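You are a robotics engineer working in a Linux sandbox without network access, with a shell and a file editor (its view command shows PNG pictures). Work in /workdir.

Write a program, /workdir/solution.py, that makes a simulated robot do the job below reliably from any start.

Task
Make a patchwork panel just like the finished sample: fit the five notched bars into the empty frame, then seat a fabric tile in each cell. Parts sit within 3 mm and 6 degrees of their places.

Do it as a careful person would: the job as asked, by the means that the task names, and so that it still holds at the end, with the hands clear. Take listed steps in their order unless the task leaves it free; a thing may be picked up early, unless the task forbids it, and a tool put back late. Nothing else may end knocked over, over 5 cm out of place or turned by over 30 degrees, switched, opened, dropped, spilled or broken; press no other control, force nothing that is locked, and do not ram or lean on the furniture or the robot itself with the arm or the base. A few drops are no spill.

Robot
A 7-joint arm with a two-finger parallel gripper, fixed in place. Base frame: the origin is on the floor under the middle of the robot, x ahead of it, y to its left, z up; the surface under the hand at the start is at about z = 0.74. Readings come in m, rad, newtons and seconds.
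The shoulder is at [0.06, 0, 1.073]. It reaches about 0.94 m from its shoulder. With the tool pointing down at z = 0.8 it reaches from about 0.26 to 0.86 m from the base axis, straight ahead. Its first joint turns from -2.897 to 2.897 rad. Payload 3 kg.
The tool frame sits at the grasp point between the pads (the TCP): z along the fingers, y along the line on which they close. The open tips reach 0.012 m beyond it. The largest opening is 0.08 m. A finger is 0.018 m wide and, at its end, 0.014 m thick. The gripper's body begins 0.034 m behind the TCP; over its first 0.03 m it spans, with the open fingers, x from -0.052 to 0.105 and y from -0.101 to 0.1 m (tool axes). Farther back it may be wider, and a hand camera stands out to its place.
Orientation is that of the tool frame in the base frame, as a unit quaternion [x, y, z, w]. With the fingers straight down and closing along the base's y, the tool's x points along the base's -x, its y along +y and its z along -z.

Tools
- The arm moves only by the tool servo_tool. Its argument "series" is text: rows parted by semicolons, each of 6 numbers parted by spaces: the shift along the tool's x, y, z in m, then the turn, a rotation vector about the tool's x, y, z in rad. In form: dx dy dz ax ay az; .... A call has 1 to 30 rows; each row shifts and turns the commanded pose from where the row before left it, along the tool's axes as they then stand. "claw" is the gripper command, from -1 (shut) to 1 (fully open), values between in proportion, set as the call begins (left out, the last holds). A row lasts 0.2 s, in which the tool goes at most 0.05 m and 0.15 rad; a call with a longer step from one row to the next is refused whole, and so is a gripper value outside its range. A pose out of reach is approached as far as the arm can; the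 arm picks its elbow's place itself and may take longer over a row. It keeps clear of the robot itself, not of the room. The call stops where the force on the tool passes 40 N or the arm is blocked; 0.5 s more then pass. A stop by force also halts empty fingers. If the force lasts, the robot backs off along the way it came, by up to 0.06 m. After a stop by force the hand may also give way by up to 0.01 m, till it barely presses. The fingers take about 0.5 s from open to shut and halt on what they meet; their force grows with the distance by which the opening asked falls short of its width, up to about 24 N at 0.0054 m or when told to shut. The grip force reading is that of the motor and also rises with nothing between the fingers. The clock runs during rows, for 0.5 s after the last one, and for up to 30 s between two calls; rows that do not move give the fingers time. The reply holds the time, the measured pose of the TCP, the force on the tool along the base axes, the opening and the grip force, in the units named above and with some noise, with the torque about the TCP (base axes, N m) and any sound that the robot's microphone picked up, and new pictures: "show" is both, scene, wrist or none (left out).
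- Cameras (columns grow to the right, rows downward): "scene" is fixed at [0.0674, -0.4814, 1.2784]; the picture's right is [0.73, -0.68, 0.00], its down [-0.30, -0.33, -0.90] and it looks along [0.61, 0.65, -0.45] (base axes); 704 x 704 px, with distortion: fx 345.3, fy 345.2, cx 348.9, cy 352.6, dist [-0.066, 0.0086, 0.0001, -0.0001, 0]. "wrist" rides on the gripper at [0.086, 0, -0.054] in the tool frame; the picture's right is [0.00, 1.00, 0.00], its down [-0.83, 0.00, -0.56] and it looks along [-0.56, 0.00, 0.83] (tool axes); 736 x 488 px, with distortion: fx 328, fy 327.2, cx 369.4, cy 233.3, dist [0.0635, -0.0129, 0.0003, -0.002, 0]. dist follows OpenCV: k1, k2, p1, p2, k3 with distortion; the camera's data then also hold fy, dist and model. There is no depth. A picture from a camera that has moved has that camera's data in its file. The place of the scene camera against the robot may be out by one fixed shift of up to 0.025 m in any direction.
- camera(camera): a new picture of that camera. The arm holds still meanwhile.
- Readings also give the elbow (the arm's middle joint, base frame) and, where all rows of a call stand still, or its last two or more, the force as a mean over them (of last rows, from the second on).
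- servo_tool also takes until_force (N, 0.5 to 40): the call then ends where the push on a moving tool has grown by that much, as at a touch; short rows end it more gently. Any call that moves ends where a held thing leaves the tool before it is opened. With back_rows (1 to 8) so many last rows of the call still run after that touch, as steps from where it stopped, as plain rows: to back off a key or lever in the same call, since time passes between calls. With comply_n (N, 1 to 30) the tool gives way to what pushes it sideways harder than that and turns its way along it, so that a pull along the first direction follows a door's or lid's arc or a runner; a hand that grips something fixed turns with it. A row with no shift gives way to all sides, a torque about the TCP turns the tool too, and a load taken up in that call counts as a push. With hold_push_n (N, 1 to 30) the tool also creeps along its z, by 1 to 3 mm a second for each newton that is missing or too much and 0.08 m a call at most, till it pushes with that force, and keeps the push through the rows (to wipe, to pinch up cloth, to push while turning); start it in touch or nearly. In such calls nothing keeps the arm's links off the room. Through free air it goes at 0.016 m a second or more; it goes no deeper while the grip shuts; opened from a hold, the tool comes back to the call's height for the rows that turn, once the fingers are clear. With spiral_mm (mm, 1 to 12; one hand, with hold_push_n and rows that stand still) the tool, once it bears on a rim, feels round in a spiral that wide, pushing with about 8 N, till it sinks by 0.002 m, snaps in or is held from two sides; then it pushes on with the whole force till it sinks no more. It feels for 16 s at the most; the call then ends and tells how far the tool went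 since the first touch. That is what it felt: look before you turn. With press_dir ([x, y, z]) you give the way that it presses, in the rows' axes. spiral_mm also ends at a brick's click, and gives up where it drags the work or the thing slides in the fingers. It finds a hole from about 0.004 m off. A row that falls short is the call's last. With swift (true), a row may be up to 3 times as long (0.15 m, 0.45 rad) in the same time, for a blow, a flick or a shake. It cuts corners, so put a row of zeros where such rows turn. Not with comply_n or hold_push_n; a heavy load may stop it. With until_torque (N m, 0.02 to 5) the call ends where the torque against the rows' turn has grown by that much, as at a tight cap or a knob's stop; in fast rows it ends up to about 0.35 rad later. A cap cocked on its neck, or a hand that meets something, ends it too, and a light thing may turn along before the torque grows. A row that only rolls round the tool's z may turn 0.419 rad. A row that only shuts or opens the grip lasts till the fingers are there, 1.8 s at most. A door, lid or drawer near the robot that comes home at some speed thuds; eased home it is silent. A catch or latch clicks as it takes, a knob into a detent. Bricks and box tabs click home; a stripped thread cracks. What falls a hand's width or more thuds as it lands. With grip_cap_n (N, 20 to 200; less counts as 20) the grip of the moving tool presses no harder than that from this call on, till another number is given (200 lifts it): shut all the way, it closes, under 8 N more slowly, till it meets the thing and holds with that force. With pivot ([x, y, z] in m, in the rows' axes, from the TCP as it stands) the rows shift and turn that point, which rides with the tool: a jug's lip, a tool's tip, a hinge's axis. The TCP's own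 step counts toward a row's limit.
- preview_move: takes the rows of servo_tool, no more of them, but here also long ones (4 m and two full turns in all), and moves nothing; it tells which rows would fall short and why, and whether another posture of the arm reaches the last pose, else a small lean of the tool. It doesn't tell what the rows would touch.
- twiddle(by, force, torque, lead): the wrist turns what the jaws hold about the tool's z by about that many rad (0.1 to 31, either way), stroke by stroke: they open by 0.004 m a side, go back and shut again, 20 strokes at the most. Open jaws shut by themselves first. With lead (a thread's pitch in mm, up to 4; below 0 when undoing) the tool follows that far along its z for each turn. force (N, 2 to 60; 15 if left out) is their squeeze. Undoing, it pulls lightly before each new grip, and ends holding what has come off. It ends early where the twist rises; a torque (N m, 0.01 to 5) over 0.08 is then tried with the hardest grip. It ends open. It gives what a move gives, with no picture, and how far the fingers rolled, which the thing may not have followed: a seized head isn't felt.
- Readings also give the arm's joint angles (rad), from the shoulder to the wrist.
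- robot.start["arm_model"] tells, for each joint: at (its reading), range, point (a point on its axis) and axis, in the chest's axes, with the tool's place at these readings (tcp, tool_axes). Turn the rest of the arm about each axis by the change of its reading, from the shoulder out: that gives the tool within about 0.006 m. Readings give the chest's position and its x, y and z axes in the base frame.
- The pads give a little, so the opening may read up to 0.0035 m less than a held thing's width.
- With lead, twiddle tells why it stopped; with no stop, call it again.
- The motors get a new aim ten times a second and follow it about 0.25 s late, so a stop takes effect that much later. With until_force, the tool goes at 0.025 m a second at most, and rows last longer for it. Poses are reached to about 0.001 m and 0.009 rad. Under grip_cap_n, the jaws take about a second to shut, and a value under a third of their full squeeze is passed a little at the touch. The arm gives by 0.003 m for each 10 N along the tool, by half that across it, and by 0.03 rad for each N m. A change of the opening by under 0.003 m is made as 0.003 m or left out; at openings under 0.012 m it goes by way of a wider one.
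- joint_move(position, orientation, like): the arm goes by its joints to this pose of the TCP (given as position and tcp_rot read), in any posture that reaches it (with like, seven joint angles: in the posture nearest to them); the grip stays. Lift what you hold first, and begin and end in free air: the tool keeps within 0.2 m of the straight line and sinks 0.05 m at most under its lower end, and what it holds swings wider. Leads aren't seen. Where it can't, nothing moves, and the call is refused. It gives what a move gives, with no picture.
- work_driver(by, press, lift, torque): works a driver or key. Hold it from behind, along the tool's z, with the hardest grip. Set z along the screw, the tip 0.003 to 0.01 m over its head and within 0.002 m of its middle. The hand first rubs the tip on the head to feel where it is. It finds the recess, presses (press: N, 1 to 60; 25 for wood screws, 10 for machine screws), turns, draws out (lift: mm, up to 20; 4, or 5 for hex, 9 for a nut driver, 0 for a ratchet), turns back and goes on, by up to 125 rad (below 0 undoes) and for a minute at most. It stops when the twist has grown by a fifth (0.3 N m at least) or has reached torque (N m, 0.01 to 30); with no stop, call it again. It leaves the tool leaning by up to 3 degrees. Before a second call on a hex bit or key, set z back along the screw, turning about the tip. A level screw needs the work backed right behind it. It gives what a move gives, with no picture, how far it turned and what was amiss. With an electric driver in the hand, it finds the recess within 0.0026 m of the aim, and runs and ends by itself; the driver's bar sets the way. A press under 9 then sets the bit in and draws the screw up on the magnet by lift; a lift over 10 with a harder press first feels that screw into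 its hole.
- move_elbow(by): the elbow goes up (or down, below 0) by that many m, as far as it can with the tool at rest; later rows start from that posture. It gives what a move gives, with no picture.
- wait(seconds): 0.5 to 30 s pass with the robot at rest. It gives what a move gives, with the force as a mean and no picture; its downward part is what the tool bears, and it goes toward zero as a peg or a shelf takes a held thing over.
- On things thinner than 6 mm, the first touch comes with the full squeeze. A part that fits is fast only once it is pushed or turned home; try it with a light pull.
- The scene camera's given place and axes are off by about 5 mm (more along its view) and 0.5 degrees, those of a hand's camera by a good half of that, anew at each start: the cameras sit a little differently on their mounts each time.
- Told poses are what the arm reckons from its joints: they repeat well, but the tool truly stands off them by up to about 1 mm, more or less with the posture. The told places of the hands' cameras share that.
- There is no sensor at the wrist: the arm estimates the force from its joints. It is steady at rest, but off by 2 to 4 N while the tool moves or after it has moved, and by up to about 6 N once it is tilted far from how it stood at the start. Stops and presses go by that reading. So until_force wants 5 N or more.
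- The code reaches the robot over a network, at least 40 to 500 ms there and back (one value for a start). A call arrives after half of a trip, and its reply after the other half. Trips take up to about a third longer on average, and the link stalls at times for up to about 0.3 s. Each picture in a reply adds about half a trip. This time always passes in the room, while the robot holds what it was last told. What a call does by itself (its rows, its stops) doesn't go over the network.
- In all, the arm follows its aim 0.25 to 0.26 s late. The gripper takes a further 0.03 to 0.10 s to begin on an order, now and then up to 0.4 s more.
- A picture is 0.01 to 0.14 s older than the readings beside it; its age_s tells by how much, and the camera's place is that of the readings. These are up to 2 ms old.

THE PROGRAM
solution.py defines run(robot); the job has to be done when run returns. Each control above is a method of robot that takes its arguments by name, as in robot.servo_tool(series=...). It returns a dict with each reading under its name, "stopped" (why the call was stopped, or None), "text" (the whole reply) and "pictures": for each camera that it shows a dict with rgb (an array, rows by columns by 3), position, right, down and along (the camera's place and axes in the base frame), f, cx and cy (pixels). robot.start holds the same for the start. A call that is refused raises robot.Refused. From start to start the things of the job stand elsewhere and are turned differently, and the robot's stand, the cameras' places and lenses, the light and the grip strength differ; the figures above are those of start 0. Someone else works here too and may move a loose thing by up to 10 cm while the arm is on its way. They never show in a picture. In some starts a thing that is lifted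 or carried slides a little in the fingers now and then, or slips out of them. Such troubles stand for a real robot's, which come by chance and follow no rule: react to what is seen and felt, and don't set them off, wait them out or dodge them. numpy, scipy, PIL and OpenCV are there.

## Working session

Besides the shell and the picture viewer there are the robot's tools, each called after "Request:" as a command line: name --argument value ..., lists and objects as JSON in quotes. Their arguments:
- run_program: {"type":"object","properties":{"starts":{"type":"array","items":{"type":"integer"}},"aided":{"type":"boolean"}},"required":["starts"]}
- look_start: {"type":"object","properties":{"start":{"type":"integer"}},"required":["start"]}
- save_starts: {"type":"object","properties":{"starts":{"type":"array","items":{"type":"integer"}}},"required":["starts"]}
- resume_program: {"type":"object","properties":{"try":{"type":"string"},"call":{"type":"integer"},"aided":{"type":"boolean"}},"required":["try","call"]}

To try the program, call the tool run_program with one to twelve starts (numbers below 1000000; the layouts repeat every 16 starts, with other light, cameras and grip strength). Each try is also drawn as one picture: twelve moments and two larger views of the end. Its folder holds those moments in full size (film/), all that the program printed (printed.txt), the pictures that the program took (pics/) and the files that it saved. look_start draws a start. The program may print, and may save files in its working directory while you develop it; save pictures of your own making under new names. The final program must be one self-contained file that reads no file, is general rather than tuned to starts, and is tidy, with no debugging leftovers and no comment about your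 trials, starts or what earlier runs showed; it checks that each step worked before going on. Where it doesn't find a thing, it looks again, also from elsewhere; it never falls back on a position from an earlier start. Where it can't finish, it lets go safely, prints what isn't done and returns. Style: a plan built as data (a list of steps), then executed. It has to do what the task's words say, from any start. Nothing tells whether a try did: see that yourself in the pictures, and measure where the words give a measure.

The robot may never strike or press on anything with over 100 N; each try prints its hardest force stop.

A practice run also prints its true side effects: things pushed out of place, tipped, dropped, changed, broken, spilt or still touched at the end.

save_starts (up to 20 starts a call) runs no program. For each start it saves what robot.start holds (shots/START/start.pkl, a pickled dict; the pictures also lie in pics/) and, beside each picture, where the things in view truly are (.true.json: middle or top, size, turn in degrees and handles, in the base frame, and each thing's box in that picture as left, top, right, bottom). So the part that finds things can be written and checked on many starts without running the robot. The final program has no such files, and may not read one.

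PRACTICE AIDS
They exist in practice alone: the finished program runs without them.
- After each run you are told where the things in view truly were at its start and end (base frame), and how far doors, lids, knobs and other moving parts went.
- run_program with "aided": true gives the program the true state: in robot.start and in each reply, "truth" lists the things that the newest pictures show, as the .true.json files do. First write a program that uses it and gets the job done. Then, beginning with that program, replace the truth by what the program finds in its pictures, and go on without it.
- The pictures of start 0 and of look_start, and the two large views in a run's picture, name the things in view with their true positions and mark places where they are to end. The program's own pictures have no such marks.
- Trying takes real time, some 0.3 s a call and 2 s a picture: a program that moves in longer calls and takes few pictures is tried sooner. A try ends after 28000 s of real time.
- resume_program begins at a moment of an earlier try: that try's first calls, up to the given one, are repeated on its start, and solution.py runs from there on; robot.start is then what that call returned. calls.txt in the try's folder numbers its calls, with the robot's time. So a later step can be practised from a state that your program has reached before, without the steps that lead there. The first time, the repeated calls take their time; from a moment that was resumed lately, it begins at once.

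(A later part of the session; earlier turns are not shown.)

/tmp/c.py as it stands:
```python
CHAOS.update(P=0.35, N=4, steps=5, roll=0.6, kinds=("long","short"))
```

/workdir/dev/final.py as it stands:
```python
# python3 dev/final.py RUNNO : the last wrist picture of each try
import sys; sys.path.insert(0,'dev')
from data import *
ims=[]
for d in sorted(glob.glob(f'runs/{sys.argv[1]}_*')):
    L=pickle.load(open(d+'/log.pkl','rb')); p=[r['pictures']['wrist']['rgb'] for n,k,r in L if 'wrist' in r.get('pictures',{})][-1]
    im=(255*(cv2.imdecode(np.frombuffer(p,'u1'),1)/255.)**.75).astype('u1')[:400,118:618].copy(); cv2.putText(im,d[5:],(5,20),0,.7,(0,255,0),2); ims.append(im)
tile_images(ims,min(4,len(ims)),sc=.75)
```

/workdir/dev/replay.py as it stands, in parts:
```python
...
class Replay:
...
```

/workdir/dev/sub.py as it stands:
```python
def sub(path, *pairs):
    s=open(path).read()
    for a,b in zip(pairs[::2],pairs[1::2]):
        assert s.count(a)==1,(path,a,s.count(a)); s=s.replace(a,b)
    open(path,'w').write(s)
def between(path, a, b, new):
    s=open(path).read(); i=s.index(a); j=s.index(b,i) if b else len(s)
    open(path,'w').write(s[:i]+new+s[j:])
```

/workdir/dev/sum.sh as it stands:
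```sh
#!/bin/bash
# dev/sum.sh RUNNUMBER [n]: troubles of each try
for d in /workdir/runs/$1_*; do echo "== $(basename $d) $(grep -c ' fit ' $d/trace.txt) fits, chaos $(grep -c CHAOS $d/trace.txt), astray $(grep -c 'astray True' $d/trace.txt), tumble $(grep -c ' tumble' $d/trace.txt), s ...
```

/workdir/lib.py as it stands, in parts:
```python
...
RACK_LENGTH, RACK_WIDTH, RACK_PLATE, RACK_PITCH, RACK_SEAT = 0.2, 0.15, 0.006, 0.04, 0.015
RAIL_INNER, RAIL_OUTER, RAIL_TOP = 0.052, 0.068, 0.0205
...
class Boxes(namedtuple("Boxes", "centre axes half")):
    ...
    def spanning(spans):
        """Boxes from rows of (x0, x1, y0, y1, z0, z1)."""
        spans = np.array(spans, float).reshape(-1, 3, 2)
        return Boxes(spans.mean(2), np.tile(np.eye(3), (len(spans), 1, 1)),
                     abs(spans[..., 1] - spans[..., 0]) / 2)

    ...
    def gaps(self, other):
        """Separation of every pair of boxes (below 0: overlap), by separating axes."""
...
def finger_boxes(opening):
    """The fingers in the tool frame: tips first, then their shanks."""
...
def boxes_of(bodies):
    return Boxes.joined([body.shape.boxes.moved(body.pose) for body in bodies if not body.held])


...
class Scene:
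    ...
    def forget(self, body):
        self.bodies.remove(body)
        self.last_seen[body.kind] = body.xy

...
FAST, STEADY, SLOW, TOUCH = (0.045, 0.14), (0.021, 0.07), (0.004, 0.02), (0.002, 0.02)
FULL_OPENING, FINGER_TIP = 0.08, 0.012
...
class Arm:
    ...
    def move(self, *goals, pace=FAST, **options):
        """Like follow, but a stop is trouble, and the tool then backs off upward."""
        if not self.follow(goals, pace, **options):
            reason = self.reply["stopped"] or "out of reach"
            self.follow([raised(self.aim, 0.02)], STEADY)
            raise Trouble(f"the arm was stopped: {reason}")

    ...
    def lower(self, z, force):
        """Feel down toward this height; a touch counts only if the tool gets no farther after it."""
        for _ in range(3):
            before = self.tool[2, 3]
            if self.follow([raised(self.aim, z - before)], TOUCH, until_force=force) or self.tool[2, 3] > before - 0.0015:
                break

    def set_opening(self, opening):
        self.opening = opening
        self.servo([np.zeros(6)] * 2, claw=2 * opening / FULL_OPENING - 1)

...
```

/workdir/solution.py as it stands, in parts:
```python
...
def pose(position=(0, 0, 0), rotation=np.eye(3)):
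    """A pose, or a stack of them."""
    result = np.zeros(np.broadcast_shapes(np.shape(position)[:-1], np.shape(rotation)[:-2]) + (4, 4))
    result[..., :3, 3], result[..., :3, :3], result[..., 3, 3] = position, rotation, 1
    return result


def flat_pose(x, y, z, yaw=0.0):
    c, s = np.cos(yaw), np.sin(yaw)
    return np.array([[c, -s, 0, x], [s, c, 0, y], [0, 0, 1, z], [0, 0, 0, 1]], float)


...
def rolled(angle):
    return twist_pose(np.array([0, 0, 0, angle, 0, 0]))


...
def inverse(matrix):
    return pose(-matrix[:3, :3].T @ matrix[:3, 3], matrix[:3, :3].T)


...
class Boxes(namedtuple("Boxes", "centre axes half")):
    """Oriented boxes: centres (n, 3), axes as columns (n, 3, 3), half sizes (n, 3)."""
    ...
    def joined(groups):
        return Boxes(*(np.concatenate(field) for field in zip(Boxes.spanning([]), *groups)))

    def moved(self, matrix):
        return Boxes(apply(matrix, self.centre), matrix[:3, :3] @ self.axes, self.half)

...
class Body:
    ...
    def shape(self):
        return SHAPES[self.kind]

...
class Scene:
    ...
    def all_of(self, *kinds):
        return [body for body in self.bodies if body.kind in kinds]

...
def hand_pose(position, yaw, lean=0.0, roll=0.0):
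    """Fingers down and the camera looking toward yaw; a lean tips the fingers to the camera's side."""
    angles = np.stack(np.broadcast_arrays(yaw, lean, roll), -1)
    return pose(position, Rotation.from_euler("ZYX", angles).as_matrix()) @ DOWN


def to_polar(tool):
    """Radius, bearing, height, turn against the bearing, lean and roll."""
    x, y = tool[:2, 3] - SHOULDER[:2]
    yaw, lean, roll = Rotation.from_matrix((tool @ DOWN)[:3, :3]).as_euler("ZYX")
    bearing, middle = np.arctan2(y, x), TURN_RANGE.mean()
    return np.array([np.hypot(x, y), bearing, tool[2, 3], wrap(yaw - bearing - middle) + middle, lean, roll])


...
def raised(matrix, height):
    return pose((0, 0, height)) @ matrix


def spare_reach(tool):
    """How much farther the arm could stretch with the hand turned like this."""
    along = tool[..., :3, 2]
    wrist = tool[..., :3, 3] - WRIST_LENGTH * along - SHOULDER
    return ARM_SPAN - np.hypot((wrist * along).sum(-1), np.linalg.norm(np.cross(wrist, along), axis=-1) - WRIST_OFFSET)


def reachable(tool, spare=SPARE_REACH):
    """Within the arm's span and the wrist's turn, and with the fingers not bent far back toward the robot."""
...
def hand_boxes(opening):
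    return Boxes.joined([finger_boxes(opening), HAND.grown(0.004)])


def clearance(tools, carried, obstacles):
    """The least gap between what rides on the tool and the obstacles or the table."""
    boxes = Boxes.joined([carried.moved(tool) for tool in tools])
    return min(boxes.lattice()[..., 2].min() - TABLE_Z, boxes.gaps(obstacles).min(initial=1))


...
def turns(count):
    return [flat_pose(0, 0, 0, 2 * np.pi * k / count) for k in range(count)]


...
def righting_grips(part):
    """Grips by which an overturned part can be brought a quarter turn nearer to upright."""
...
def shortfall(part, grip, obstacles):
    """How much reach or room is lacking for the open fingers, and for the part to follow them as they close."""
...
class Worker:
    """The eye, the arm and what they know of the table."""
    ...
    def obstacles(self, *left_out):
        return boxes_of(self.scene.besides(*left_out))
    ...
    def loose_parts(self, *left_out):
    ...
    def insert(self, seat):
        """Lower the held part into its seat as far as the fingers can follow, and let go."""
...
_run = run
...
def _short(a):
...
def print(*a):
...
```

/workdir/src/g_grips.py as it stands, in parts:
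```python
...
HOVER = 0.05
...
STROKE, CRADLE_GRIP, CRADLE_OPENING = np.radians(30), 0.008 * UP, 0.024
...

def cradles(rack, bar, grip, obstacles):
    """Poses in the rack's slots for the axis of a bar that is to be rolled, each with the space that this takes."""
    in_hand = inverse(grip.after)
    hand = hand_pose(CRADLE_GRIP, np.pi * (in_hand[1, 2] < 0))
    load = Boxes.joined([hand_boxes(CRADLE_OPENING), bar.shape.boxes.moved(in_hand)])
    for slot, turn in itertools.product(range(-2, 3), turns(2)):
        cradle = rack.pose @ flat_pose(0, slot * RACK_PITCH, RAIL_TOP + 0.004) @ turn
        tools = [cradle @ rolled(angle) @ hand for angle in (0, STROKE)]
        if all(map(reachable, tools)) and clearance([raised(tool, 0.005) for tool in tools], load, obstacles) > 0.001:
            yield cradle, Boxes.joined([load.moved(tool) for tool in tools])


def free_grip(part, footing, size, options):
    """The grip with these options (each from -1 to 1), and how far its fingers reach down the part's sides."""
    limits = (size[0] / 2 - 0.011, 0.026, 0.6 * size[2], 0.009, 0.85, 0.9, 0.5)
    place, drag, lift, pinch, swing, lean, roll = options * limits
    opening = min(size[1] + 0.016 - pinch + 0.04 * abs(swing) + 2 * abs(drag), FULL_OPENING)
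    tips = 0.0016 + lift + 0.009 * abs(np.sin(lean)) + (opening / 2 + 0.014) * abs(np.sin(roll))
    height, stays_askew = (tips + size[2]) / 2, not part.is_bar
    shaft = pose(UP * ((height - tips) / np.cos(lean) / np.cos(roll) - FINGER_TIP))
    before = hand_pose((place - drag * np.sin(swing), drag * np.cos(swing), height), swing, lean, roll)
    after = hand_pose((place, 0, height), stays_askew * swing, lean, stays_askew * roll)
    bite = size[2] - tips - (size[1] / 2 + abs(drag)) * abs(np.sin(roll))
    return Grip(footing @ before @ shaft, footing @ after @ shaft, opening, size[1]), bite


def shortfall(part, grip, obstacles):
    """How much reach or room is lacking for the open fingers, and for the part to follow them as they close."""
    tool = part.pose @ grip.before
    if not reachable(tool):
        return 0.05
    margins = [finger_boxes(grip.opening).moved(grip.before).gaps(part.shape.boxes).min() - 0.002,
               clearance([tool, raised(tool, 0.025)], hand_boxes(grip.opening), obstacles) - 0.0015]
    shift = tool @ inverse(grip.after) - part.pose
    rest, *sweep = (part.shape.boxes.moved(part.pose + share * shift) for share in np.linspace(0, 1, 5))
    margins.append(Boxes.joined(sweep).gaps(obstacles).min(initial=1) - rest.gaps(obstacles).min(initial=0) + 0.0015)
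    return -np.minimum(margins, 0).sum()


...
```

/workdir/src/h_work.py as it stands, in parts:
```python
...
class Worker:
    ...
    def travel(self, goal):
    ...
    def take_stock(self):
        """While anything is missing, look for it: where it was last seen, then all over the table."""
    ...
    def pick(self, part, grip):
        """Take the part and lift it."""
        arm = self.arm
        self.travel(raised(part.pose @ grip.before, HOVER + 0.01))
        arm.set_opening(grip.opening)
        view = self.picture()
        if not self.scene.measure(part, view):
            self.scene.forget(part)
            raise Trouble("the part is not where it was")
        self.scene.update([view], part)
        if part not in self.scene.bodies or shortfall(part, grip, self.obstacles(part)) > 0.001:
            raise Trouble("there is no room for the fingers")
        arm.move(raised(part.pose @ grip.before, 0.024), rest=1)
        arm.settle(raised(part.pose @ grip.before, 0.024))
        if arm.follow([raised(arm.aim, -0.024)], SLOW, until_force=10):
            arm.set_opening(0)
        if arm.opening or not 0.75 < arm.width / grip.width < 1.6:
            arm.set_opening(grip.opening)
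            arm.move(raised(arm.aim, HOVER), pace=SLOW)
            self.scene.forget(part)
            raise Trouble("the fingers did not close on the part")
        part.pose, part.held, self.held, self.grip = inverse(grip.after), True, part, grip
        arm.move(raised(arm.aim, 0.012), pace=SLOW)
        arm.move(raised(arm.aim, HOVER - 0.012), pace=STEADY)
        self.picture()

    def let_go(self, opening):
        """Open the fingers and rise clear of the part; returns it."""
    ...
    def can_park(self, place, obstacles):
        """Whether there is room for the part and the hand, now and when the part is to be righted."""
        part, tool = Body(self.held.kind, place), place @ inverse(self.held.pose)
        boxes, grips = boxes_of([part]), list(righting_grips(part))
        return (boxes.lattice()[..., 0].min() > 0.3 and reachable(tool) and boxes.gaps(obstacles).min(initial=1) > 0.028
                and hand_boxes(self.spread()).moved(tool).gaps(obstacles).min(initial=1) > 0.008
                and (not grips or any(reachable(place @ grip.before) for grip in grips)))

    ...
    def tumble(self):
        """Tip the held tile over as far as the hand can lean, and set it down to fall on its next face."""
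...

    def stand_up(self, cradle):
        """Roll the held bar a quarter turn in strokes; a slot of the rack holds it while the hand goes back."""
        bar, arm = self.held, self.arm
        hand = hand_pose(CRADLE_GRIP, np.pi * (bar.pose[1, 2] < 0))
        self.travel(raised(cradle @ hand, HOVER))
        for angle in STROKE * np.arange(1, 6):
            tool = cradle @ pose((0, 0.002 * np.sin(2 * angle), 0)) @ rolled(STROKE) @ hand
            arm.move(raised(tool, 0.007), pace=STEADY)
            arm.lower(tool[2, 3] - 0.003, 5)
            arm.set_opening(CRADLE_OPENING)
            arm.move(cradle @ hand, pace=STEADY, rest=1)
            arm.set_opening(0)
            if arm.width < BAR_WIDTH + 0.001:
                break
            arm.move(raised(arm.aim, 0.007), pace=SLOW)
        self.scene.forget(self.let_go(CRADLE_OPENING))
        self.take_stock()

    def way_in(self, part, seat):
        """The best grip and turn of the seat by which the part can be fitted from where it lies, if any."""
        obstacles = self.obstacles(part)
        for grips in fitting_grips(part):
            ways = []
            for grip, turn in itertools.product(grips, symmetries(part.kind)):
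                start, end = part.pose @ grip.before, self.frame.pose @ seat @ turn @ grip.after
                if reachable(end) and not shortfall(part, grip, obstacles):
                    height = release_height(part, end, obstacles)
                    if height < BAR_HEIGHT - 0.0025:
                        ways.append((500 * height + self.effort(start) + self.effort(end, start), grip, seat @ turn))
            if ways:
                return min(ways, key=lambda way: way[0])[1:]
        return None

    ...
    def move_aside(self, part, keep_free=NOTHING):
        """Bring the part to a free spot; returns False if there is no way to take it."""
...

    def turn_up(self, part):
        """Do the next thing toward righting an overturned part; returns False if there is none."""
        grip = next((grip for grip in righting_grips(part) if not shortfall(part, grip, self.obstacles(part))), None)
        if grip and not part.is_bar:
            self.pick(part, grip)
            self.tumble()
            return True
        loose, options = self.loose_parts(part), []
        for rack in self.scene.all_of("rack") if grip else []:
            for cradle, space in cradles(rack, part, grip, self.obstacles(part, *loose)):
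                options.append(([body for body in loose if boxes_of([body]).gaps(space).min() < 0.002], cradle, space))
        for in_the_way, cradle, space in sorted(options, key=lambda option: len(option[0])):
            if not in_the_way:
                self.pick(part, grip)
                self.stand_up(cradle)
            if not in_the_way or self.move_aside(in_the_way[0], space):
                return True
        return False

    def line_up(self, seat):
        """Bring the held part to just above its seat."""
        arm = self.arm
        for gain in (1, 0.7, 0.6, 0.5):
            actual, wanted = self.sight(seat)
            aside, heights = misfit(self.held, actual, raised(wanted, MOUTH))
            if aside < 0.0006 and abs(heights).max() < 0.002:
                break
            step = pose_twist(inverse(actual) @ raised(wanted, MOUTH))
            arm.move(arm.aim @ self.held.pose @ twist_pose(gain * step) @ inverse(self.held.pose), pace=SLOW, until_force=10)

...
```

```bash
cd /workdir; grep -E "CHAOS|add_any_part ->|stand_up|pick|!!" runs/027_start27/trace.txt | cut -c1-130 | awk '$1<720' | tail -42; echo; awk '$1>=20' runs/027_start25/trace.txt | cut -c1-150 | grep -v -E "search|take_stock|add_any_part [a-z]|recover|forget| fit "
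```

```text
 132     add_any_part -> long(0.611 0.369 0.755 -90) astray False
 132  pick long(0.611 0.369 0.755 -90) grip([ 0.  0. 15.] o24 ypr[180.   0.   0.])
 157   pick long(0.848 0.365 0.740 55) grip([-108.   -2.   17.] o26 ypr[ 0. -5.  5.])
 177  pick long(0.535 0.380 0.740 85) grip([ 0.  0. 15.] o24 ypr[0. 0. 0.])
 186   CHAOS long 5 12
 192 !! long bar 2: the arm was stopped: chaos
 202    add_any_part -> long(0.609 0.288 0.762 60 tilt89) astray True
 202   pick long(0.609 0.288 0.762 60 tilt89) grip([ -0. -10.   9.] o33 ypr[-2. -0. 90.])
 228      add_any_part -> long(0.543 0.330 0.744 -90 tilt90) astray True
 228   pick short(0.651 0.371 0.755 -90) grip([-0. -0. 14.] o24 ypr[180.   0.   0.])
 246   pick short(0.690 0.371 0.755 -90) grip([ 0. -0. 14.] o24 ypr[180.   0.  -0.])
 265  pick long(0.543 0.330 0.744 -90 tilt90) grip([ 0. 10.  7.] o30 ypr[180.   0.  90.])
 275  stand_up
 302     add_any_part -> long(0.611 0.370 0.755 90) astray False
 302  pick long(0.611 0.370 0.755 90) grip([ 0.  0. 15.] o24 ypr[0. 0. 0.])
 323  pick short(0.385 -0.195 0.740 -89) grip([ 5. -0. 15.] o24 ypr[180.   0.   0.])
 335   CHAOS short 11 14
 341 !! short bar 1: the arm was stopped: chaos
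 351    add_any_part -> short(0.592 0.034 0.768 -76 tilt90) astray True
 351  pick short(0.592 0.034 0.768 -76 tilt90) grip([ 0. 10.  7.] o30 ypr[  0.   0. -90.])
 361  stand_up
 383     add_any_part -> short(0.613 0.371 0.755 -89) astray False
 383  pick short(0.485 0.105 0.740 -89) grip([ 5. -0. 15.] o24 ypr[180.   0.   0.])
 409  pick short(0.613 0.371 0.755 -89) grip([ 5. -0. 15.] o24 ypr[180.   0.   0.])
 434   pick short(0.535 -0.043 0.754 -86 tilt180) grip([0. 0. 0.] o24 ypr[  -0.   -0. -180.])
 465      add_any_part -> short(0.510 -0.045 0.754 -86 tilt180) astray True
 465   pick short(0.510 -0.045 0.754 -86 tilt180) grip([-0.  0.  0.] o24 ypr[  -0.   -0. -180.])
 495      add_any_part -> short(0.510 -0.044 0.754 -86 tilt180) astray True
 495   pick short(0.510 -0.044 0.754 -86 tilt180) grip([-0.  0.  0.] o24 ypr[  -0.   -0. -180.])
 527      add_any_part -> short(0.510 -0.044 0.754 -86 tilt180) astray True
 527   pick short(0.510 -0.044 0.754 -86 tilt180) grip([-0.  0.  0.] o24 ypr[  -0.   -0. -180.])
 559      add_any_part -> short(0.510 -0.045 0.754 -86 tilt180) astray True
 559   pick short(0.510 -0.045 0.754 -86 tilt180) grip([-0.  0.  0.] o24 ypr[  -0.   -0. -180.])
 594      add_any_part -> short(0.510 -0.045 0.754 -86 tilt180) astray True
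 594   pick short(0.510 -0.045 0.754 -86 tilt180) grip([-0.  0.  0.] o24 ypr[  0.  -0. 180.])
 629      add_any_part -> short(0.510 -0.045 0.754 -86 tilt180) astray True
 629   pick short(0.510 -0.045 0.754 -86 tilt180) grip([-0.  0.  0.] o24 ypr[  -0.   -0. -180.])
 663      add_any_part -> short(0.509 -0.045 0.754 -86 tilt180) astray True
 663   pick short(0.509 -0.045 0.754 -86 tilt180) grip([-0. -0.  0.] o24 ypr[  0.  -0. 180.])
 696      add_any_part -> short(0.509 -0.045 0.754 -85 tilt180) astray True
 696 !! short bar 3: the part cannot be brought to its seat
 696   pick short(0.509 -0.045 0.754 -85 tilt180) grip([-0. -0.  0.] o24 ypr[  0.  -0. 180.])

  29  update gone new easel(0.900 -0.137 0.740 7) frame(0.681 -0.055 0.740 -7) rack(0.755 0.221 0.740 83) long(0.834 0.212 0.755 83) short(0.755 0.221
  31  move_aside long(0.834 0.212 0.755 83)
  31   pick long(0.834 0.212 0.755 83) grip([-3.  0. 14.] o24 ypr[ 0. -4. -0.])
  41    measure_held -> 0.98 w7.6 [-0.4 0.4 -0.7 | 0 -7 0]
  41   park
  41    CHAOS long 3 8
  47 !! long bar 1: the arm was stopped: chaos
  57    add_any_part -> long(0.768 0.212 0.764 81 tilt88) astray True
  57  move_aside long(0.768 0.212 0.764 81 tilt88)
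  57   pick long(0.768 0.212 0.764 81 tilt88) grip([-2. 10.  0.] o43 ypr[  1.  -0. -90.])
  66    measure_held -> 0.00 w21.2 [0.0 0.0 0.0 | 0 0 0]
  66   park
  68    update gone short(0.755 0.222 0.755 83) new
  70     STOP stopped in row 17: touch [-0.4, 0.6, -0.3] 0.0212
  71     STOP stopped in row 3: touch [-1.2, -0.1, 0.8] 0.0212
  71    lower -> 6.4
  71    let_go 0.04
  84      add_any_part -> long(0.532 0.206 0.746 81 tilt83) astray True
  84      add_any_part -> short(0.686 0.233 0.754 81) astray True
  84      add_any_part -> short(0.530 0.215 0.740 81) astray False
  84      add_any_part -> short(0.530 0.215 0.740 81) astray False
  94      add_any_part -> short(0.721 0.227 0.754 81 tilt13) astray True
  94  move_aside short(0.686 0.233 0.754 81)
  94   pick short(0.686 0.233 0.754 81) grip([ 0. -0. 14.] o24 ypr[-0. -0. -0.])
 103    measure_held -> 0.91 w7.5 [0.3 0.3 0.3 | -0 1 1]
 103   park
 107     STOP stopped in row 9: touch [0.2, 0.2, 0.2] 0.0075
 108    lower -> 1.3
 108    let_go 0.02
 121      add_any_part -> short(0.725 0.226 0.755 81) astray False
 121      add_any_part -> short(0.609 0.230 0.740 81) astray False
 121  move_aside long(0.899 0.249 0.740 -88)
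 121   pick long(0.899 0.249 0.740 -88) grip([78. -6. 20.] o53 ypr[148. -25.  -5.])
 133    measure_held -> 0.88 w7.3 [-6.9 -0.2 2.4 | 0 7 1]
 133   park
 137     STOP stopped in row 9: touch [-0.7, 2.7, -1.3] 0.0073
 138     STOP stopped in row 2: touch [-0.7, 2.6, -0.9] 0.0073
 138    lower -> 2.1
 138    let_go 0.02
 141  pick long(0.535 0.405 0.740 -122) grip([ 0.  0. 15.] o24 ypr[180.   0.   0.])
 150   measure_held -> 0.96 w7.6 [0.8 -0.3 0.1 | 0 -1 2]
 150  insert
 150   CHAOS long 7 16
 156 !! long bar 1: the arm was stopped: chaos
 166    add_any_part -> long(0.585 0.189 0.756 26 tilt82) astray True
 166  move_aside long(0.585 0.189 0.756 26 tilt82)
 166   pick long(0.585 0.189 0.756 26 tilt82) grip([-10. -10.   7.] o30 ypr[180.   0. -90.])
 176    measure_held -> 0.37 w13.4 [0.6 -0.6 -0.2 | -0 0 -3]
 176   park
 180     STOP stopped in row 9: touch [0.7, 0.6, 0.0] 0.0132
 181    lower -> 2.3
 181    let_go 0.03
 194      add_any_part -> long(0.489 0.374 0.744 26 tilt90) astray True
 194  move_aside long(0.532 0.206 0.746 81 tilt83)
 194   pick long(0.532 0.206 0.746 81 tilt83) grip([ 5. 11.  5.] o34 ypr[  0.  -1. -90.])
 203    measure_held -> 0.10 w20.9 [0.0 0.0 0.0 | 0 0 0]
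 203   park
 205    update gone short(0.527 0.216 0.740 79) new
 207     STOP stopped in row 19: touch [0.4, -0.5, -0.8] 0.0209
 208     STOP stopped in row 3: touch [0.8, -0.6, -0.9] 0.0209
 208    lower -> 4.6
 208    let_go 0.04
 221      add_any_part -> long(0.456 0.207 0.744 79 tilt90) astray True
 221      add_any_part -> short(0.455 0.215 0.740 80) astray False
 221  pick long(0.456 0.207 0.744 79 tilt90) grip([ 0. 10.  7.] o30 ypr[  0.   0. -90.])
 224 !! long bar 1: there is no room for the fingers
 224  move_aside long(0.456 0.207 0.744 79 tilt90)
 224   pick long(0.456 0.207 0.744 79 tilt90) grip([-0. 10.  6.] o31 ypr[ -1.  -0. -89.])
 236    measure_held -> 0.13 w21.1 [0.0 0.0 0.0 | 0 0 0]
 236   park
 238    update gone short(0.454 0.216 0.740 80) new
 240     STOP stopped in row 19: touch [0.1, 0.1, -1.6] 0.0211
 241    lower -> 1.8
 241    let_go 0.04
 254      add_any_part -> long(0.500 0.198 0.752 79 tilt177) astray True
 254      add_any_part -> short(0.525 0.230 0.746 79 tilt89) astray True
 254  move_aside long(0.500 0.198 0.752 79 tilt177)
 254   pick long(0.500 0.198 0.752 79 tilt177) grip([-65.  -1.  -1.] o25 ypr[  0.  -0. 178.])
 260    STOP stopped in row 7: touch [-1.2, 1.2, -0.4] 0.0251
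 262 !! long bar 1: the fingers did not close on the part
 272    add_any_part -> short(0.525 0.230 0.746 79 tilt89) astray True
 272  move_aside long(0.498 0.186 0.740 79)
 272   pick long(0.498 0.186 0.740 79) grip([-52.   0.  14.] o24 ypr[-0. -0.  0.])
 275 !! long bar 1: the part is not where it was
 285    add_any_part -> long(0.497 0.186 0.754 79 tilt180) astray True
 285  move_aside long(0.497 0.186 0.754 79 tilt180)
 285   pick long(0.497 0.186 0.754 79 tilt180) grip([-52.   0.   0.] o24 ypr[  0.  -0. 180.])
 293    STOP stopped in row 7: touch [-1.0, 1.3, 1.2] 0.0251
 295 !! long bar 1: the fingers did not close on the part
 305    add_any_part -> long(0.498 0.187 0.754 79 tilt180) astray True
 305  move_aside long(0.498 0.187 0.754 79 tilt180)
 305   pick long(0.498 0.187 0.754 79 tilt180) grip([-52.   0.   0.] o24 ypr[ -0.   0. 180.])
 311    STOP stopped in row 6: touch [0.0, 0.3, 1.4] 0.025
 313 !! long bar 1: the fingers did not close on the part
 323    add_any_part -> long(0.502 0.207 0.754 79 tilt175) astray True
 323  move_aside long(0.502 0.207 0.754 79 tilt175)
 323   pick long(0.502 0.207 0.754 79 tilt175) grip([-74.   1.  -2.] o24 ypr[   0.    1. -176.])
 329    STOP stopped in row 7: touch [0.0, 0.7, -0.3] 0.0251
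 331 !! long bar 1: the fingers did not close on the part
 331 !! Stopped: gave up on long bar 1. Not done: long bar 1, long bar 2, short bar 1, short bar 2, short bar 3, red tile in row 1, column 1, red tile
 331 withdraw
 332 END clock 873.4 cpu 310
```

```bash
cd /workdir; cat > dev/at.py <<'E'
# at(RUN, call, method): replay the run's own solution.py until the first use of Worker.method at or after that call
import sys; sys.path.insert(0,'/workdir/dev')
from replay import *
import pickle
def at(run,call,method):
    m=load(f'/workdir/runs/{run}/solution.py'); r=Replay(run); m.LOG=r
    f=getattr(m.Worker,method)
    class Got(BaseException): pass
    def g(w,*a,**k):
        if r.i>=call: raise Got(w,a)
        return f(w,*a,**k)
    setattr(m.Worker,method,g)
    try: m._run(r)
    except Got as e:
        setattr(m.Worker,method,f); return m,e.args[0],e.args[1]
E
cat > /tmp/l.py <<'E'
import sys; sys.path.insert(0,'dev')
from at import *
np.set_printoptions(precision=4,suppress=True,linewidth=170)
m,w,(part,)=at('027_start26',230,'turn_up')
for i in range(324,334): r=w.robot.log[i][2]; print(i,r['gripper_width'],r['position'],{a:b for a,b in w.robot.log[i][1].items() if a!='series'})
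print([m._short(b) for b in w.scene.bodies])
for g in m.righting_grips(part):
    print(m._short(g),m.shortfall(part,g,w.obstacles(part)),m.reachable(part.pose@g.before), np.degrees(m.to_polar(part.pose@g.before)[3]))
    rack=w.scene.all_of('rack')[0]; obs=w.obstacles(part,*w.loose_parts(part))
    in_hand=m.inverse(g.after); hand=m.hand_pose(m.CRADLE_GRIP,np.pi*(in_hand[1,2]<0))
    load=m.Boxes.joined([m.hand_boxes(m.CRADLE_OPENING),part.shape.boxes.moved(in_hand)])
    for slot in range(-2,3):
      for turn in m.turns(2):
        c=rack.pose@m.flat_pose(0,slot*m.RACK_PITCH,m.RAIL_TOP+.004)@turn
        tools=[c@m.rolled(a)@hand for a in (0,m.STROKE)]
        print(slot,[(round(float(m.spare_reach(t)),3),int(np.degrees(m.to_polar(t)[3])),bool(m.reachable(t))) for t in tools],round(m.clearance([m.raised(t,.005) for t in tools],load,obs),4))
E
python3 /tmp/l.py
```

```text
324 0.0129 [0.786, 0.3212, 0.7716] {'until_force': 5}
325 0.0129 [0.7859, 0.3213, 0.7715] {'until_force': 5}
326 0.024 [0.7859, 0.3213, 0.7715] {'claw': -0.4}
327 0.024 [0.788, 0.3202, 0.7719] {}
328 0.0126 [0.7879, 0.3203, 0.7724] {'claw': -1.0}
329 0.0072 [0.7879, 0.3206, 0.7788] {}
330 0.0072 [0.786, 0.3211, 0.7782] {}
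331 0.0072 [0.7863, 0.3212, 0.776] {'until_force': 5}
332 0.0072 [0.7862, 0.3212, 0.7759] {'until_force': 5}
333 0.0243 [0.7862, 0.3212, 0.7759] {'claw': -0.4}
['easel(0.860 0.012 0.740 -2)', 'frame(0.676 -0.016 0.740 5)', 'rack(0.788 0.320 0.740 80)', 'long(0.673 0.012 0.750 5)', 'long(0.678 -0.045 0.750 5)', 'short(0.676 -0.016 0.750 95)', 'short(0.619 -0.022 0.750 95)', 'red(0.520 -0.232 0.740 20)', 'yellow(0.451 0.323 0.740 21)', 'red(0.442 0.103 0.740 19)', 'two-colour(0.432 0.014 0.740 109)', 'red(0.537 0.303 0.740 37)', 'yellow(0.695 -0.188 0.740 -5)', 'two-colour(0.873 -0.251 0.740 151)', 'two-colour(0.775 -0.224 0.740 -139)', 'blue(0.618 0.518 0.740 30)', 'red(0.488 -0.393 0.740 36)', 'two-colour(0.348 -0.258 0.740 -94)', 'blue(0.625 -0.425 0.740 -33)', 'short(0.642 0.206 0.744 -86 tilt90)']
grip([ 0. 10.  7.] o30 ypr[  0.   0. -90.]) 0.05 False -105.32773345106295
-2 [(-0.061, -121, False), (-0.163, -120, False)] 0.0013
-2 [(-0.061, 58, False), (0.009, 58, True)] 0.0013
-1 [(-0.028, -122, False), (-0.127, -122, False)] 0.0013
-1 [(-0.028, 57, False), (0.041, 57, True)] 0.0013
0 [(0.006, -124, False), (-0.093, -123, False)] 0.0013
0 [(0.006, 55, True), (0.073, 55, True)] 0.0013
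1 [(0.038, -125, False), (-0.058, -125, False)] 0.0013
1 [(0.038, 54, True), (0.103, 54, True)] 0.0013
2 [(0.07, -127, False), (-0.024, -127, False)] 0.0013
2 [(0.07, 52, True), (0.133, 52, True)] 0.0013
grip([ 0. 10.  7.] o30 ypr[180.   0.  90.]) -0.0 True 74.67226654893705
-2 [(-0.061, 58, False), (-0.163, 59, False)] 0.0013
-2 [(-0.061, -121, False), (0.009, -121, False)] 0.0013
-1 [(-0.028, 57, False), (-0.127, 57, False)] 0.0013
-1 [(-0.028, -122, False), (0.041, -122, False)] 0.0013
0 [(0.006, 55, True), (-0.093, 56, False)] 0.0013
0 [(0.006, -124, False), (0.073, -124, False)] 0.0013
1 [(0.038, 54, True), (-0.058, 54, False)] 0.0013
1 [(0.038, -125, False), (0.103, -125, False)] 0.0013
2 [(0.07, 52, True), (-0.024, 52, False)] 0.0013
2 [(0.07, -127, False), (0.133, -127, False)] 0.0013
```

View /tmp/a.png

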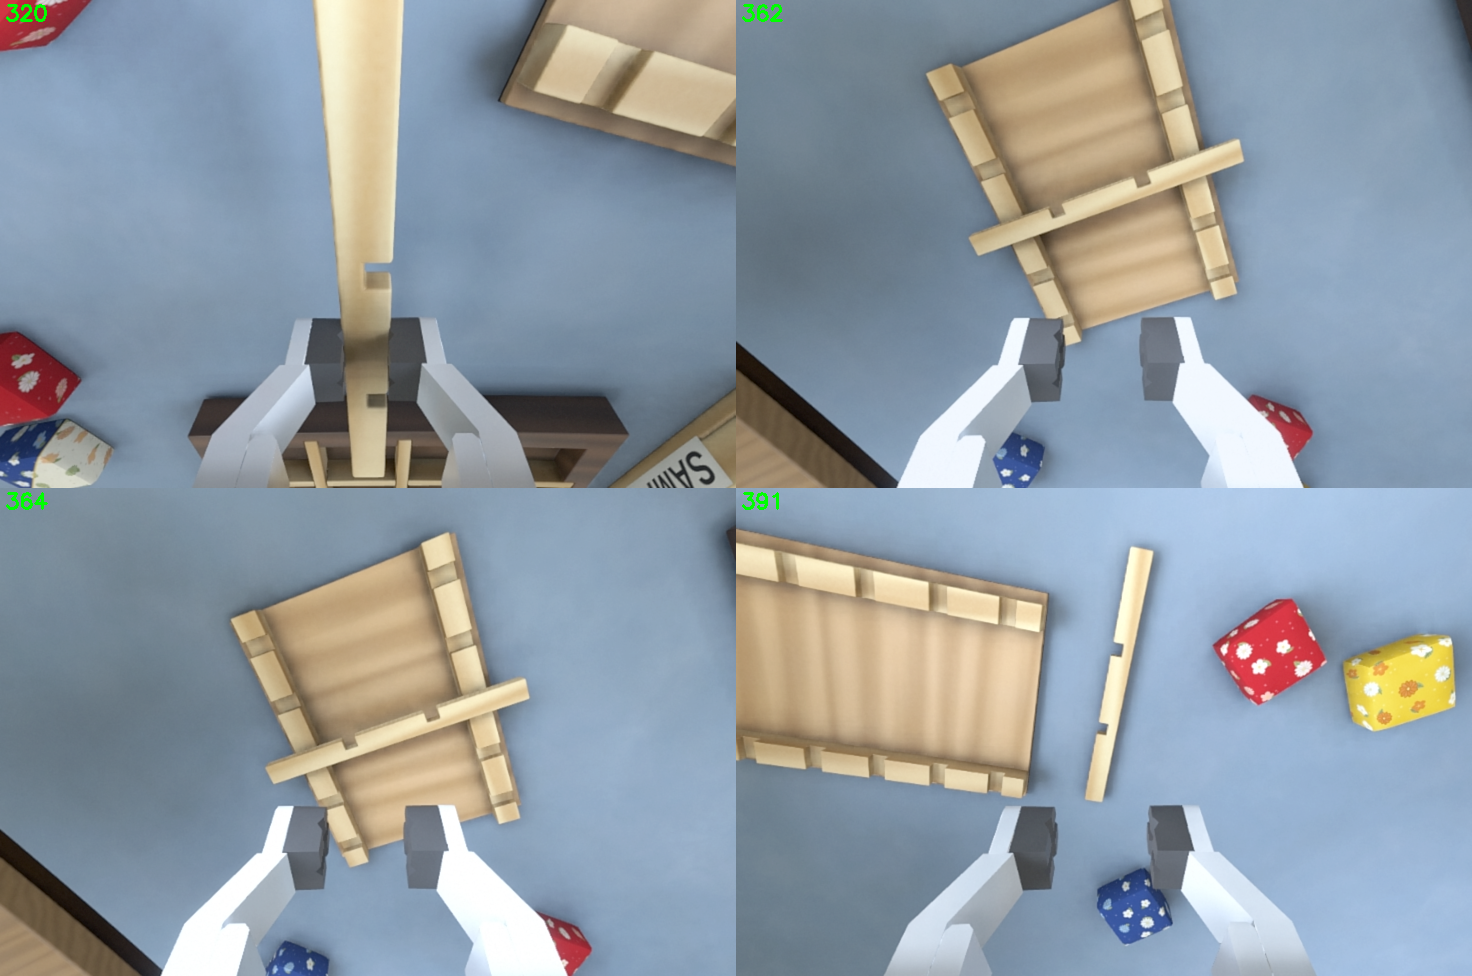

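```bash
cd /workdir; cat > /tmp/e.py <<'E'
import sys; sys.path.insert(0,'dev')
from sub import *
between('src/g_grips.py','def cradles(','def free_grip','''def cradle_hand(grip):
    """The tool's pose over a cradle, turned so that a stroke brings the bar's top upward."""
    return hand_pose(CRADLE_GRIP, np.pi * (grip.after[2, 1] < -0.5))


def cradles(rack, bar, grip, obstacles):
    """Poses in the rack's slots for the axis of a bar that is to be rolled, each with the space that this takes."""
    hand = hand_boxes(CRADLE_OPENING)
    load = Boxes.joined([hand, bar.shape.boxes.moved(inverse(grip.after))])
    for slot, turn in itertools.product(range(-2, 3), turns(2)):
        cradle = rack.pose @ flat_pose(0, slot * RACK_PITCH, RAIL_TOP + 0.004) @ turn
        tools = [cradle @ rolled(angle) @ cradle_hand(grip) for angle in (0, STROKE)]
        if all(map(reachable, tools)) and clearance([raised(tool, 0.005) for tool in tools], hand, obstacles) > 0.001:
            yield cradle, Boxes.joined([load.moved(tool) for tool in tools])


''')
sub('src/g_grips.py','''    margins = [finger_boxes(grip.opening).moved(grip.before).gaps(part.shape.boxes).min() - 0.002,
               clearance([tool, raised(tool, 0.025)], hand_boxes(grip.opening), obstacles) - 0.0015]
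''','''    between = Boxes.spanning([(-0.009, 0.009, -grip.opening / 2, grip.opening / 2, 0, FINGER_TIP)])
    margins = [finger_boxes(grip.opening).moved(grip.before).gaps(part.shape.boxes).min() - 0.002,
               clearance([tool, raised(tool, 0.025)], Boxes.joined([hand_boxes(grip.opening), between]), obstacles) - 0.0015]
''')
between('src/h_work.py','    def stand_up(','    def way_in','''    def stand_up(self, cradle):
        """Roll the held bar a quarter turn in strokes; a slot of the rack holds it while the hand goes back."""
        def has_rolled():
            return abs(arm.width - width) > 0.004

        arm, hand, width = self.arm, cradle_hand(self.grip), self.arm.width
        level = cradle @ hand
        self.travel(raised(level, HOVER))
        for angle in STROKE * np.arange(1, 6):
            arm.move(raised(level, 0.012), pace=SLOW)
            if has_rolled():
                arm.lower(level[2, 3], 5)
                break
            tool = cradle @ pose((0, 0.002 * np.sin(2 * angle), 0)) @ rolled(STROKE) @ hand
            arm.move(raised(tool, 0.012), pace=STEADY)
            arm.lower(tool[2, 3] - 0.003, 5)
            arm.set_opening(CRADLE_OPENING)
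            arm.move(level, pace=STEADY, rest=1)
            arm.set_opening(0)
            if has_rolled():
                break
        self.scene.forget(self.let_go(CRADLE_OPENING))
        self.take_stock()

''')
between('src/h_work.py','    def turn_up(','    def line_up','''    def turn_up(self, part):
        """Do the next thing toward righting an overturned part; returns False if there is none."""
        grips = [grip for grip in righting_grips(part) if not shortfall(part, grip, self.obstacles(part))]
        if grips and not part.is_bar:
            self.pick(part, grips[0])
            self.tumble()
            return True
        loose, options = self.loose_parts(part), []
        for grip, rack in itertools.product(grips, self.scene.all_of("rack")):
            for cradle, space in cradles(rack, part, grip, self.obstacles(part, *loose)):
                options.append(([body for body in loose if boxes_of([body]).gaps(space).min() < 0.002], grip, cradle, space))
        for in_the_way, grip, cradle, space in sorted(options, key=lambda option: len(option[0])):
            if not in_the_way:
                self.pick(part, grip)
                self.stand_up(cradle)
            if not in_the_way or self.move_aside(in_the_way[0], space):
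                return True
        return False

''')
sub('src/h_work.py','''        boxes, grips = boxes_of([part]), list(righting_grips(part))
''','''        boxes, in_reach = boxes_of([part]), [reachable(place @ grip.before) for grip in righting_grips(part)]
''','''                and (not grips or any(reachable(place @ grip.before) for grip in grips)))''','''                and sum(in_reach) >= min(len(in_reach), 2))''',
'''not 0.75 < arm.width / grip.width < 1.6:''','''not 0.75 * grip.width < arm.width < grip.width + 0.005:''')
E
python3 /tmp/e.py; dev/build.sh dev/hook.py dev/x_chaos.py /tmp/c.py; grep -h "measure_held ->" runs/02[2-7]*/trace.txt | grep -o " w[0-9.]*" | sed 's/ w//' | awk '{printf "%.0f\n",$1}' | sort -n | uniq -c | tr '\n' ';'
```

```text
    171 7;     40 8;     77 13;      1 20;      3 21;    109 47;     47 48;      3 49;
```

Request:
run_program --starts '[25,26,27]'

```text
start 25: the program ran to its end; ended at 1134 s after 489 calls; force stops 0; side effects: none; picture: runs/028_start25/film.png
truly, at the start (base frame, m): empty panel frame middle [0.681, -0.055, 0.752], turned -7.0 degrees; long lattice bar middle [0.834, 0.212, 0.762], turned -97.0 degrees; long lattice bar middle [0.899, 0.249, 0.747], turned -88.0 degrees; short lattice bar middle [0.755, 0.221, 0.762], turned -97.0 degrees; short lattice bar middle [0.715, 0.226, 0.762], turned -97.0 degrees; short lattice bar middle [0.676, 0.231, 0.762], turned -97.0 degrees; red fabric tile middle [0.809, -0.253, 0.752], turned -141.0 degrees; two-colour fabric tile middle [0.713, -0.232, 0.752], turned 110.0 degrees; two-colour fabric tile middle [0.426, -0.387, 0.752], turned 135.0 degrees; red fabric tile middle [0.436, -0.162, 0.752], turned -69.0 degrees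; yellow fabric tile middle [0.595, 0.375, 0.752], turned 140.0 degrees; blue fabric tile middle [0.475, -0.086, 0.752], turned 0.0 degrees; blue fabric tile middle [0.34, 0.209, 0.752], turned -155.0 degrees; yellow fabric tile middle [0.659, -0.368, 0.752], turned -17.0 degrees; red fabric tile middle [0.754, -0.363, 0.752], turned -79.0 degrees; two-colour fabric tile middle [0.622, -0.255, 0.752], turned -119.0 degrees
truly, at the end (base frame, m):

start 26: the program ran to its end; ended at 450 s after 241 calls; force stops 0; side effects: none; picture: runs/028_start26/film.png
truly, at the start (base frame, m): empty panel frame middle [0.675, -0.016, 0.752], turned -175.0 degrees; long lattice bar middle [0.867, 0.307, 0.762], turned -100.0 degrees; long lattice bar middle [0.828, 0.314, 0.762], turned -100.0 degrees; short lattice bar middle [0.789, 0.321, 0.762], turned -100.0 degrees; short lattice bar middle [0.749, 0.328, 0.762], turned -100.0 degrees; short lattice bar middle [0.71, 0.335, 0.762], turned -100.0 degrees; red fabric tile middle [0.442, 0.104, 0.752], turned -161.0 degrees; two-colour fabric tile middle [0.348, -0.257, 0.752], turned 86.0 degrees; two-colour fabric tile middle [0.873, -0.251, 0.752], turned -29.0 degrees; red fabric tile middle [0.52, -0.232, 0.752], turned -160.0 degrees; yellow fabric tile middle [0.451, 0.324, 0.752], turned -159.0 degrees; blue fabric tile middle [0.624, -0.425, 0.752], turned -123.0 degrees; blue fabric tile middle [0.618, 0.519, 0.752], turned 30.0 degrees; yellow fabric tile middle [0.695, -0.187, 0.752], turned -5.0 degrees; red fabric tile middle [0.488, -0.392, 0.752], turned 127.0 degrees; two-colour fabric tile middle [0.777, -0.222, 0.752], turned 40.0 degrees
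truly, at the end (base frame, m):

start 27: the program ran to its end; ended at 994 s after 497 calls; force stops 0; side effects: none; picture: runs/028_start27/film.png
truly, at the start (base frame, m): empty panel frame middle [0.673, 0.105, 0.752], turned 15.0 degrees; long lattice bar middle [0.849, 0.364, 0.747], turned -125.0 degrees; long lattice bar middle [0.433, 0.26, 0.747], turned 1.0 degrees; short lattice bar middle [0.691, 0.37, 0.762], turned -90.0 degrees; short lattice bar middle [0.651, 0.37, 0.762], turned -90.0 degrees; short lattice bar middle [0.611, 0.37, 0.762], turned -90.0 degrees; red fabric tile middle [0.438, -0.071, 0.752], turned -139.0 degrees; two-colour fabric tile middle [0.792, -0.215, 0.752], turned 97.0 degrees; two-colour fabric tile middle [0.699, -0.417, 0.752], turned 147.0 degrees; red fabric tile middle [0.713, -0.165, 0.752], turned 142.0 degrees; yellow fabric tile middle [0.448, 0.32, 0.752], turned -58.0 degrees; blue fabric tile middle [0.635, -0.143, 0.752], turned 5.0 degrees; blue fabric tile middle [0.417, 0.188, 0.752], turned 101.0 degrees; yellow fabric tile middle [0.444, -0.238, 0.752], turned 95.0 degrees; red fabric tile middle [0.598, -0.254, 0.752], turned -150.0 degrees; two-colour fabric tile middle [0.863, -0.304, 0.752], turned 0.0 degrees
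truly, at the end (base frame, m):
```

```bash
cd /workdir; dev/sum.sh 028 14; for s in 25 27; do grep -E "CHAOS|add_any_part ->|stand_up|move_aside|make_room|!!" runs/028_start$s/trace.txt | cut -c1-130 | head -42; echo; done; python3 dev/final.py 028
```

```text
== 028_start25 8 fits, chaos 4, astray 13, tumble 0, stand 4, survey 1,  489 END clock 1134.2 cpu 305
 155 !! long bar 1: the part is not where it was
 392 !! long bar 1: the part cannot be taken where it lies
 402 !! long bar 1: the part cannot be taken where it lies
 422 !! long bar 1: the fingers did not close on the part
 488 !! Stopped: gave up on long bar 1. Not done: long bar 1, long bar 2, short bar 1, short bar 2, short bar 3, red-1,1
== 028_start26 6 fits, chaos 1, astray 1, tumble 0, stand 0, survey 1,  241 END clock 450.3 cpu 57
 241 !! The panel is finished.
== 028_start27 10 fits, chaos 4, astray 5, tumble 0, stand 4, survey 1,  497 END clock 993.9 cpu 163
 337 !! short bar 2: the part has slipped out
 497 !! The panel is finished.
  30  move_aside long(0.834 0.212 0.755 83)
  40    CHAOS long 3 8
  46 !! long bar 1: the arm was stopped: chaos
  56    add_any_part -> long(0.768 0.214 0.764 82 tilt92) astray True
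  56  move_aside long(0.768 0.214 0.764 82 tilt92)
  83      add_any_part -> long(0.555 0.202 0.744 -68 tilt90) astray True
  83  move_aside long(0.899 0.249 0.740 -88)
 110   CHAOS long 7 16
 116 !! long bar 1: the arm was stopped: chaos
 126    add_any_part -> long(0.625 0.207 0.763 34 tilt95) astray True
 126  move_aside short(0.676 0.231 0.755 83)
 136    CHAOS short 8 9
 142 !! long bar 1: the arm was stopped: chaos
 152    add_any_part -> short(0.484 0.408 0.744 89 tilt90) astray True
 155 !! long bar 1: the part is not where it was
 165    add_any_part -> long(0.581 0.251 0.748 61 tilt78) astray True
 165  move_aside long(0.581 0.251 0.748 61 tilt78)
 200      add_any_part -> long(0.414 0.149 0.744 30 tilt90) astray True
 211  stand_up
 257     add_any_part -> long(0.675 0.233 0.769 83 tilt180) astray True
 257     add_any_part -> short(0.717 0.226 0.755 83 tilt12) astray True
 257  move_aside short(0.754 0.222 0.755 83)
 275  move_aside short(0.717 0.226 0.755 83 tilt12)
 303      add_any_part -> short(0.409 0.231 0.740 83) astray False
 312  stand_up
 333     add_any_part -> long(0.668 0.231 0.765 83 tilt114) astray True
 343  stand_up
 392     add_any_part -> long(0.800 0.216 0.757 83 tilt48) astray True
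 392  move_aside long(0.800 0.216 0.757 83 tilt48)
 392  make_room long(0.800 0.216 0.757 83 tilt48)
 392 !! long bar 1: the part cannot be taken where it lies
 402    add_any_part -> long(0.800 0.216 0.757 83 tilt46) astray True
 402  move_aside long(0.800 0.216 0.757 83 tilt46)
 402  make_room long(0.800 0.216 0.757 83 tilt46)
 402 !! long bar 1: the part cannot be taken where it lies
 412    add_any_part -> long(0.801 0.216 0.759 83 tilt61) astray True
 412  move_aside long(0.801 0.216 0.759 83 tilt61)
 422 !! long bar 1: the fingers did not close on the part
 432    add_any_part -> long(0.792 0.217 0.764 75 tilt91) astray True
 444  stand_up
 473     add_any_part -> long(0.677 0.232 0.755 83) astray False
 482   CHAOS long 5 15

  29  move_aside long(0.434 0.260 0.740 1)
  59   CHAOS long 6 9
  65 !! long bar 1: the arm was stopped: chaos
  75    add_any_part -> long(0.600 0.095 0.764 5 tilt86) astray True
  75  move_aside short(0.611 0.370 0.755 -90)
  85    CHAOS short 14 15
  91 !! long bar 1: the arm was stopped: chaos
 101    add_any_part -> short(0.514 -0.044 0.744 -89 tilt90) astray True
 112  stand_up
 134     add_any_part -> long(0.611 0.371 0.755 -89) astray False
 155  move_aside long(0.848 0.365 0.740 55)
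 182   CHAOS long 5 12
 188 !! long bar 2: the arm was stopped: chaos
 198    add_any_part -> long(0.607 0.288 0.762 58 tilt86) astray True
 198  move_aside long(0.607 0.288 0.762 58 tilt86)
 226      add_any_part -> long(0.517 0.359 0.744 -62 tilt90) astray True
 236  stand_up
 265     add_any_part -> long(0.611 0.372 0.755 -89) astray False
 337 !! short bar 2: the part has slipped out
 347    add_any_part -> short(0.692 0.371 0.755 -89) astray False
 385  stand_up
 407     add_any_part -> short(0.612 0.372 0.755 -89) astray False
 416   CHAOS short 8 10
 422 !! short bar 3: the arm was stopped: chaos
 432    add_any_part -> short(0.726 0.156 0.768 -76 tilt90) astray True
 444  stand_up
 467     add_any_part -> short(0.613 0.370 0.755 -88) astray False
 497 !! The panel is finished.
```

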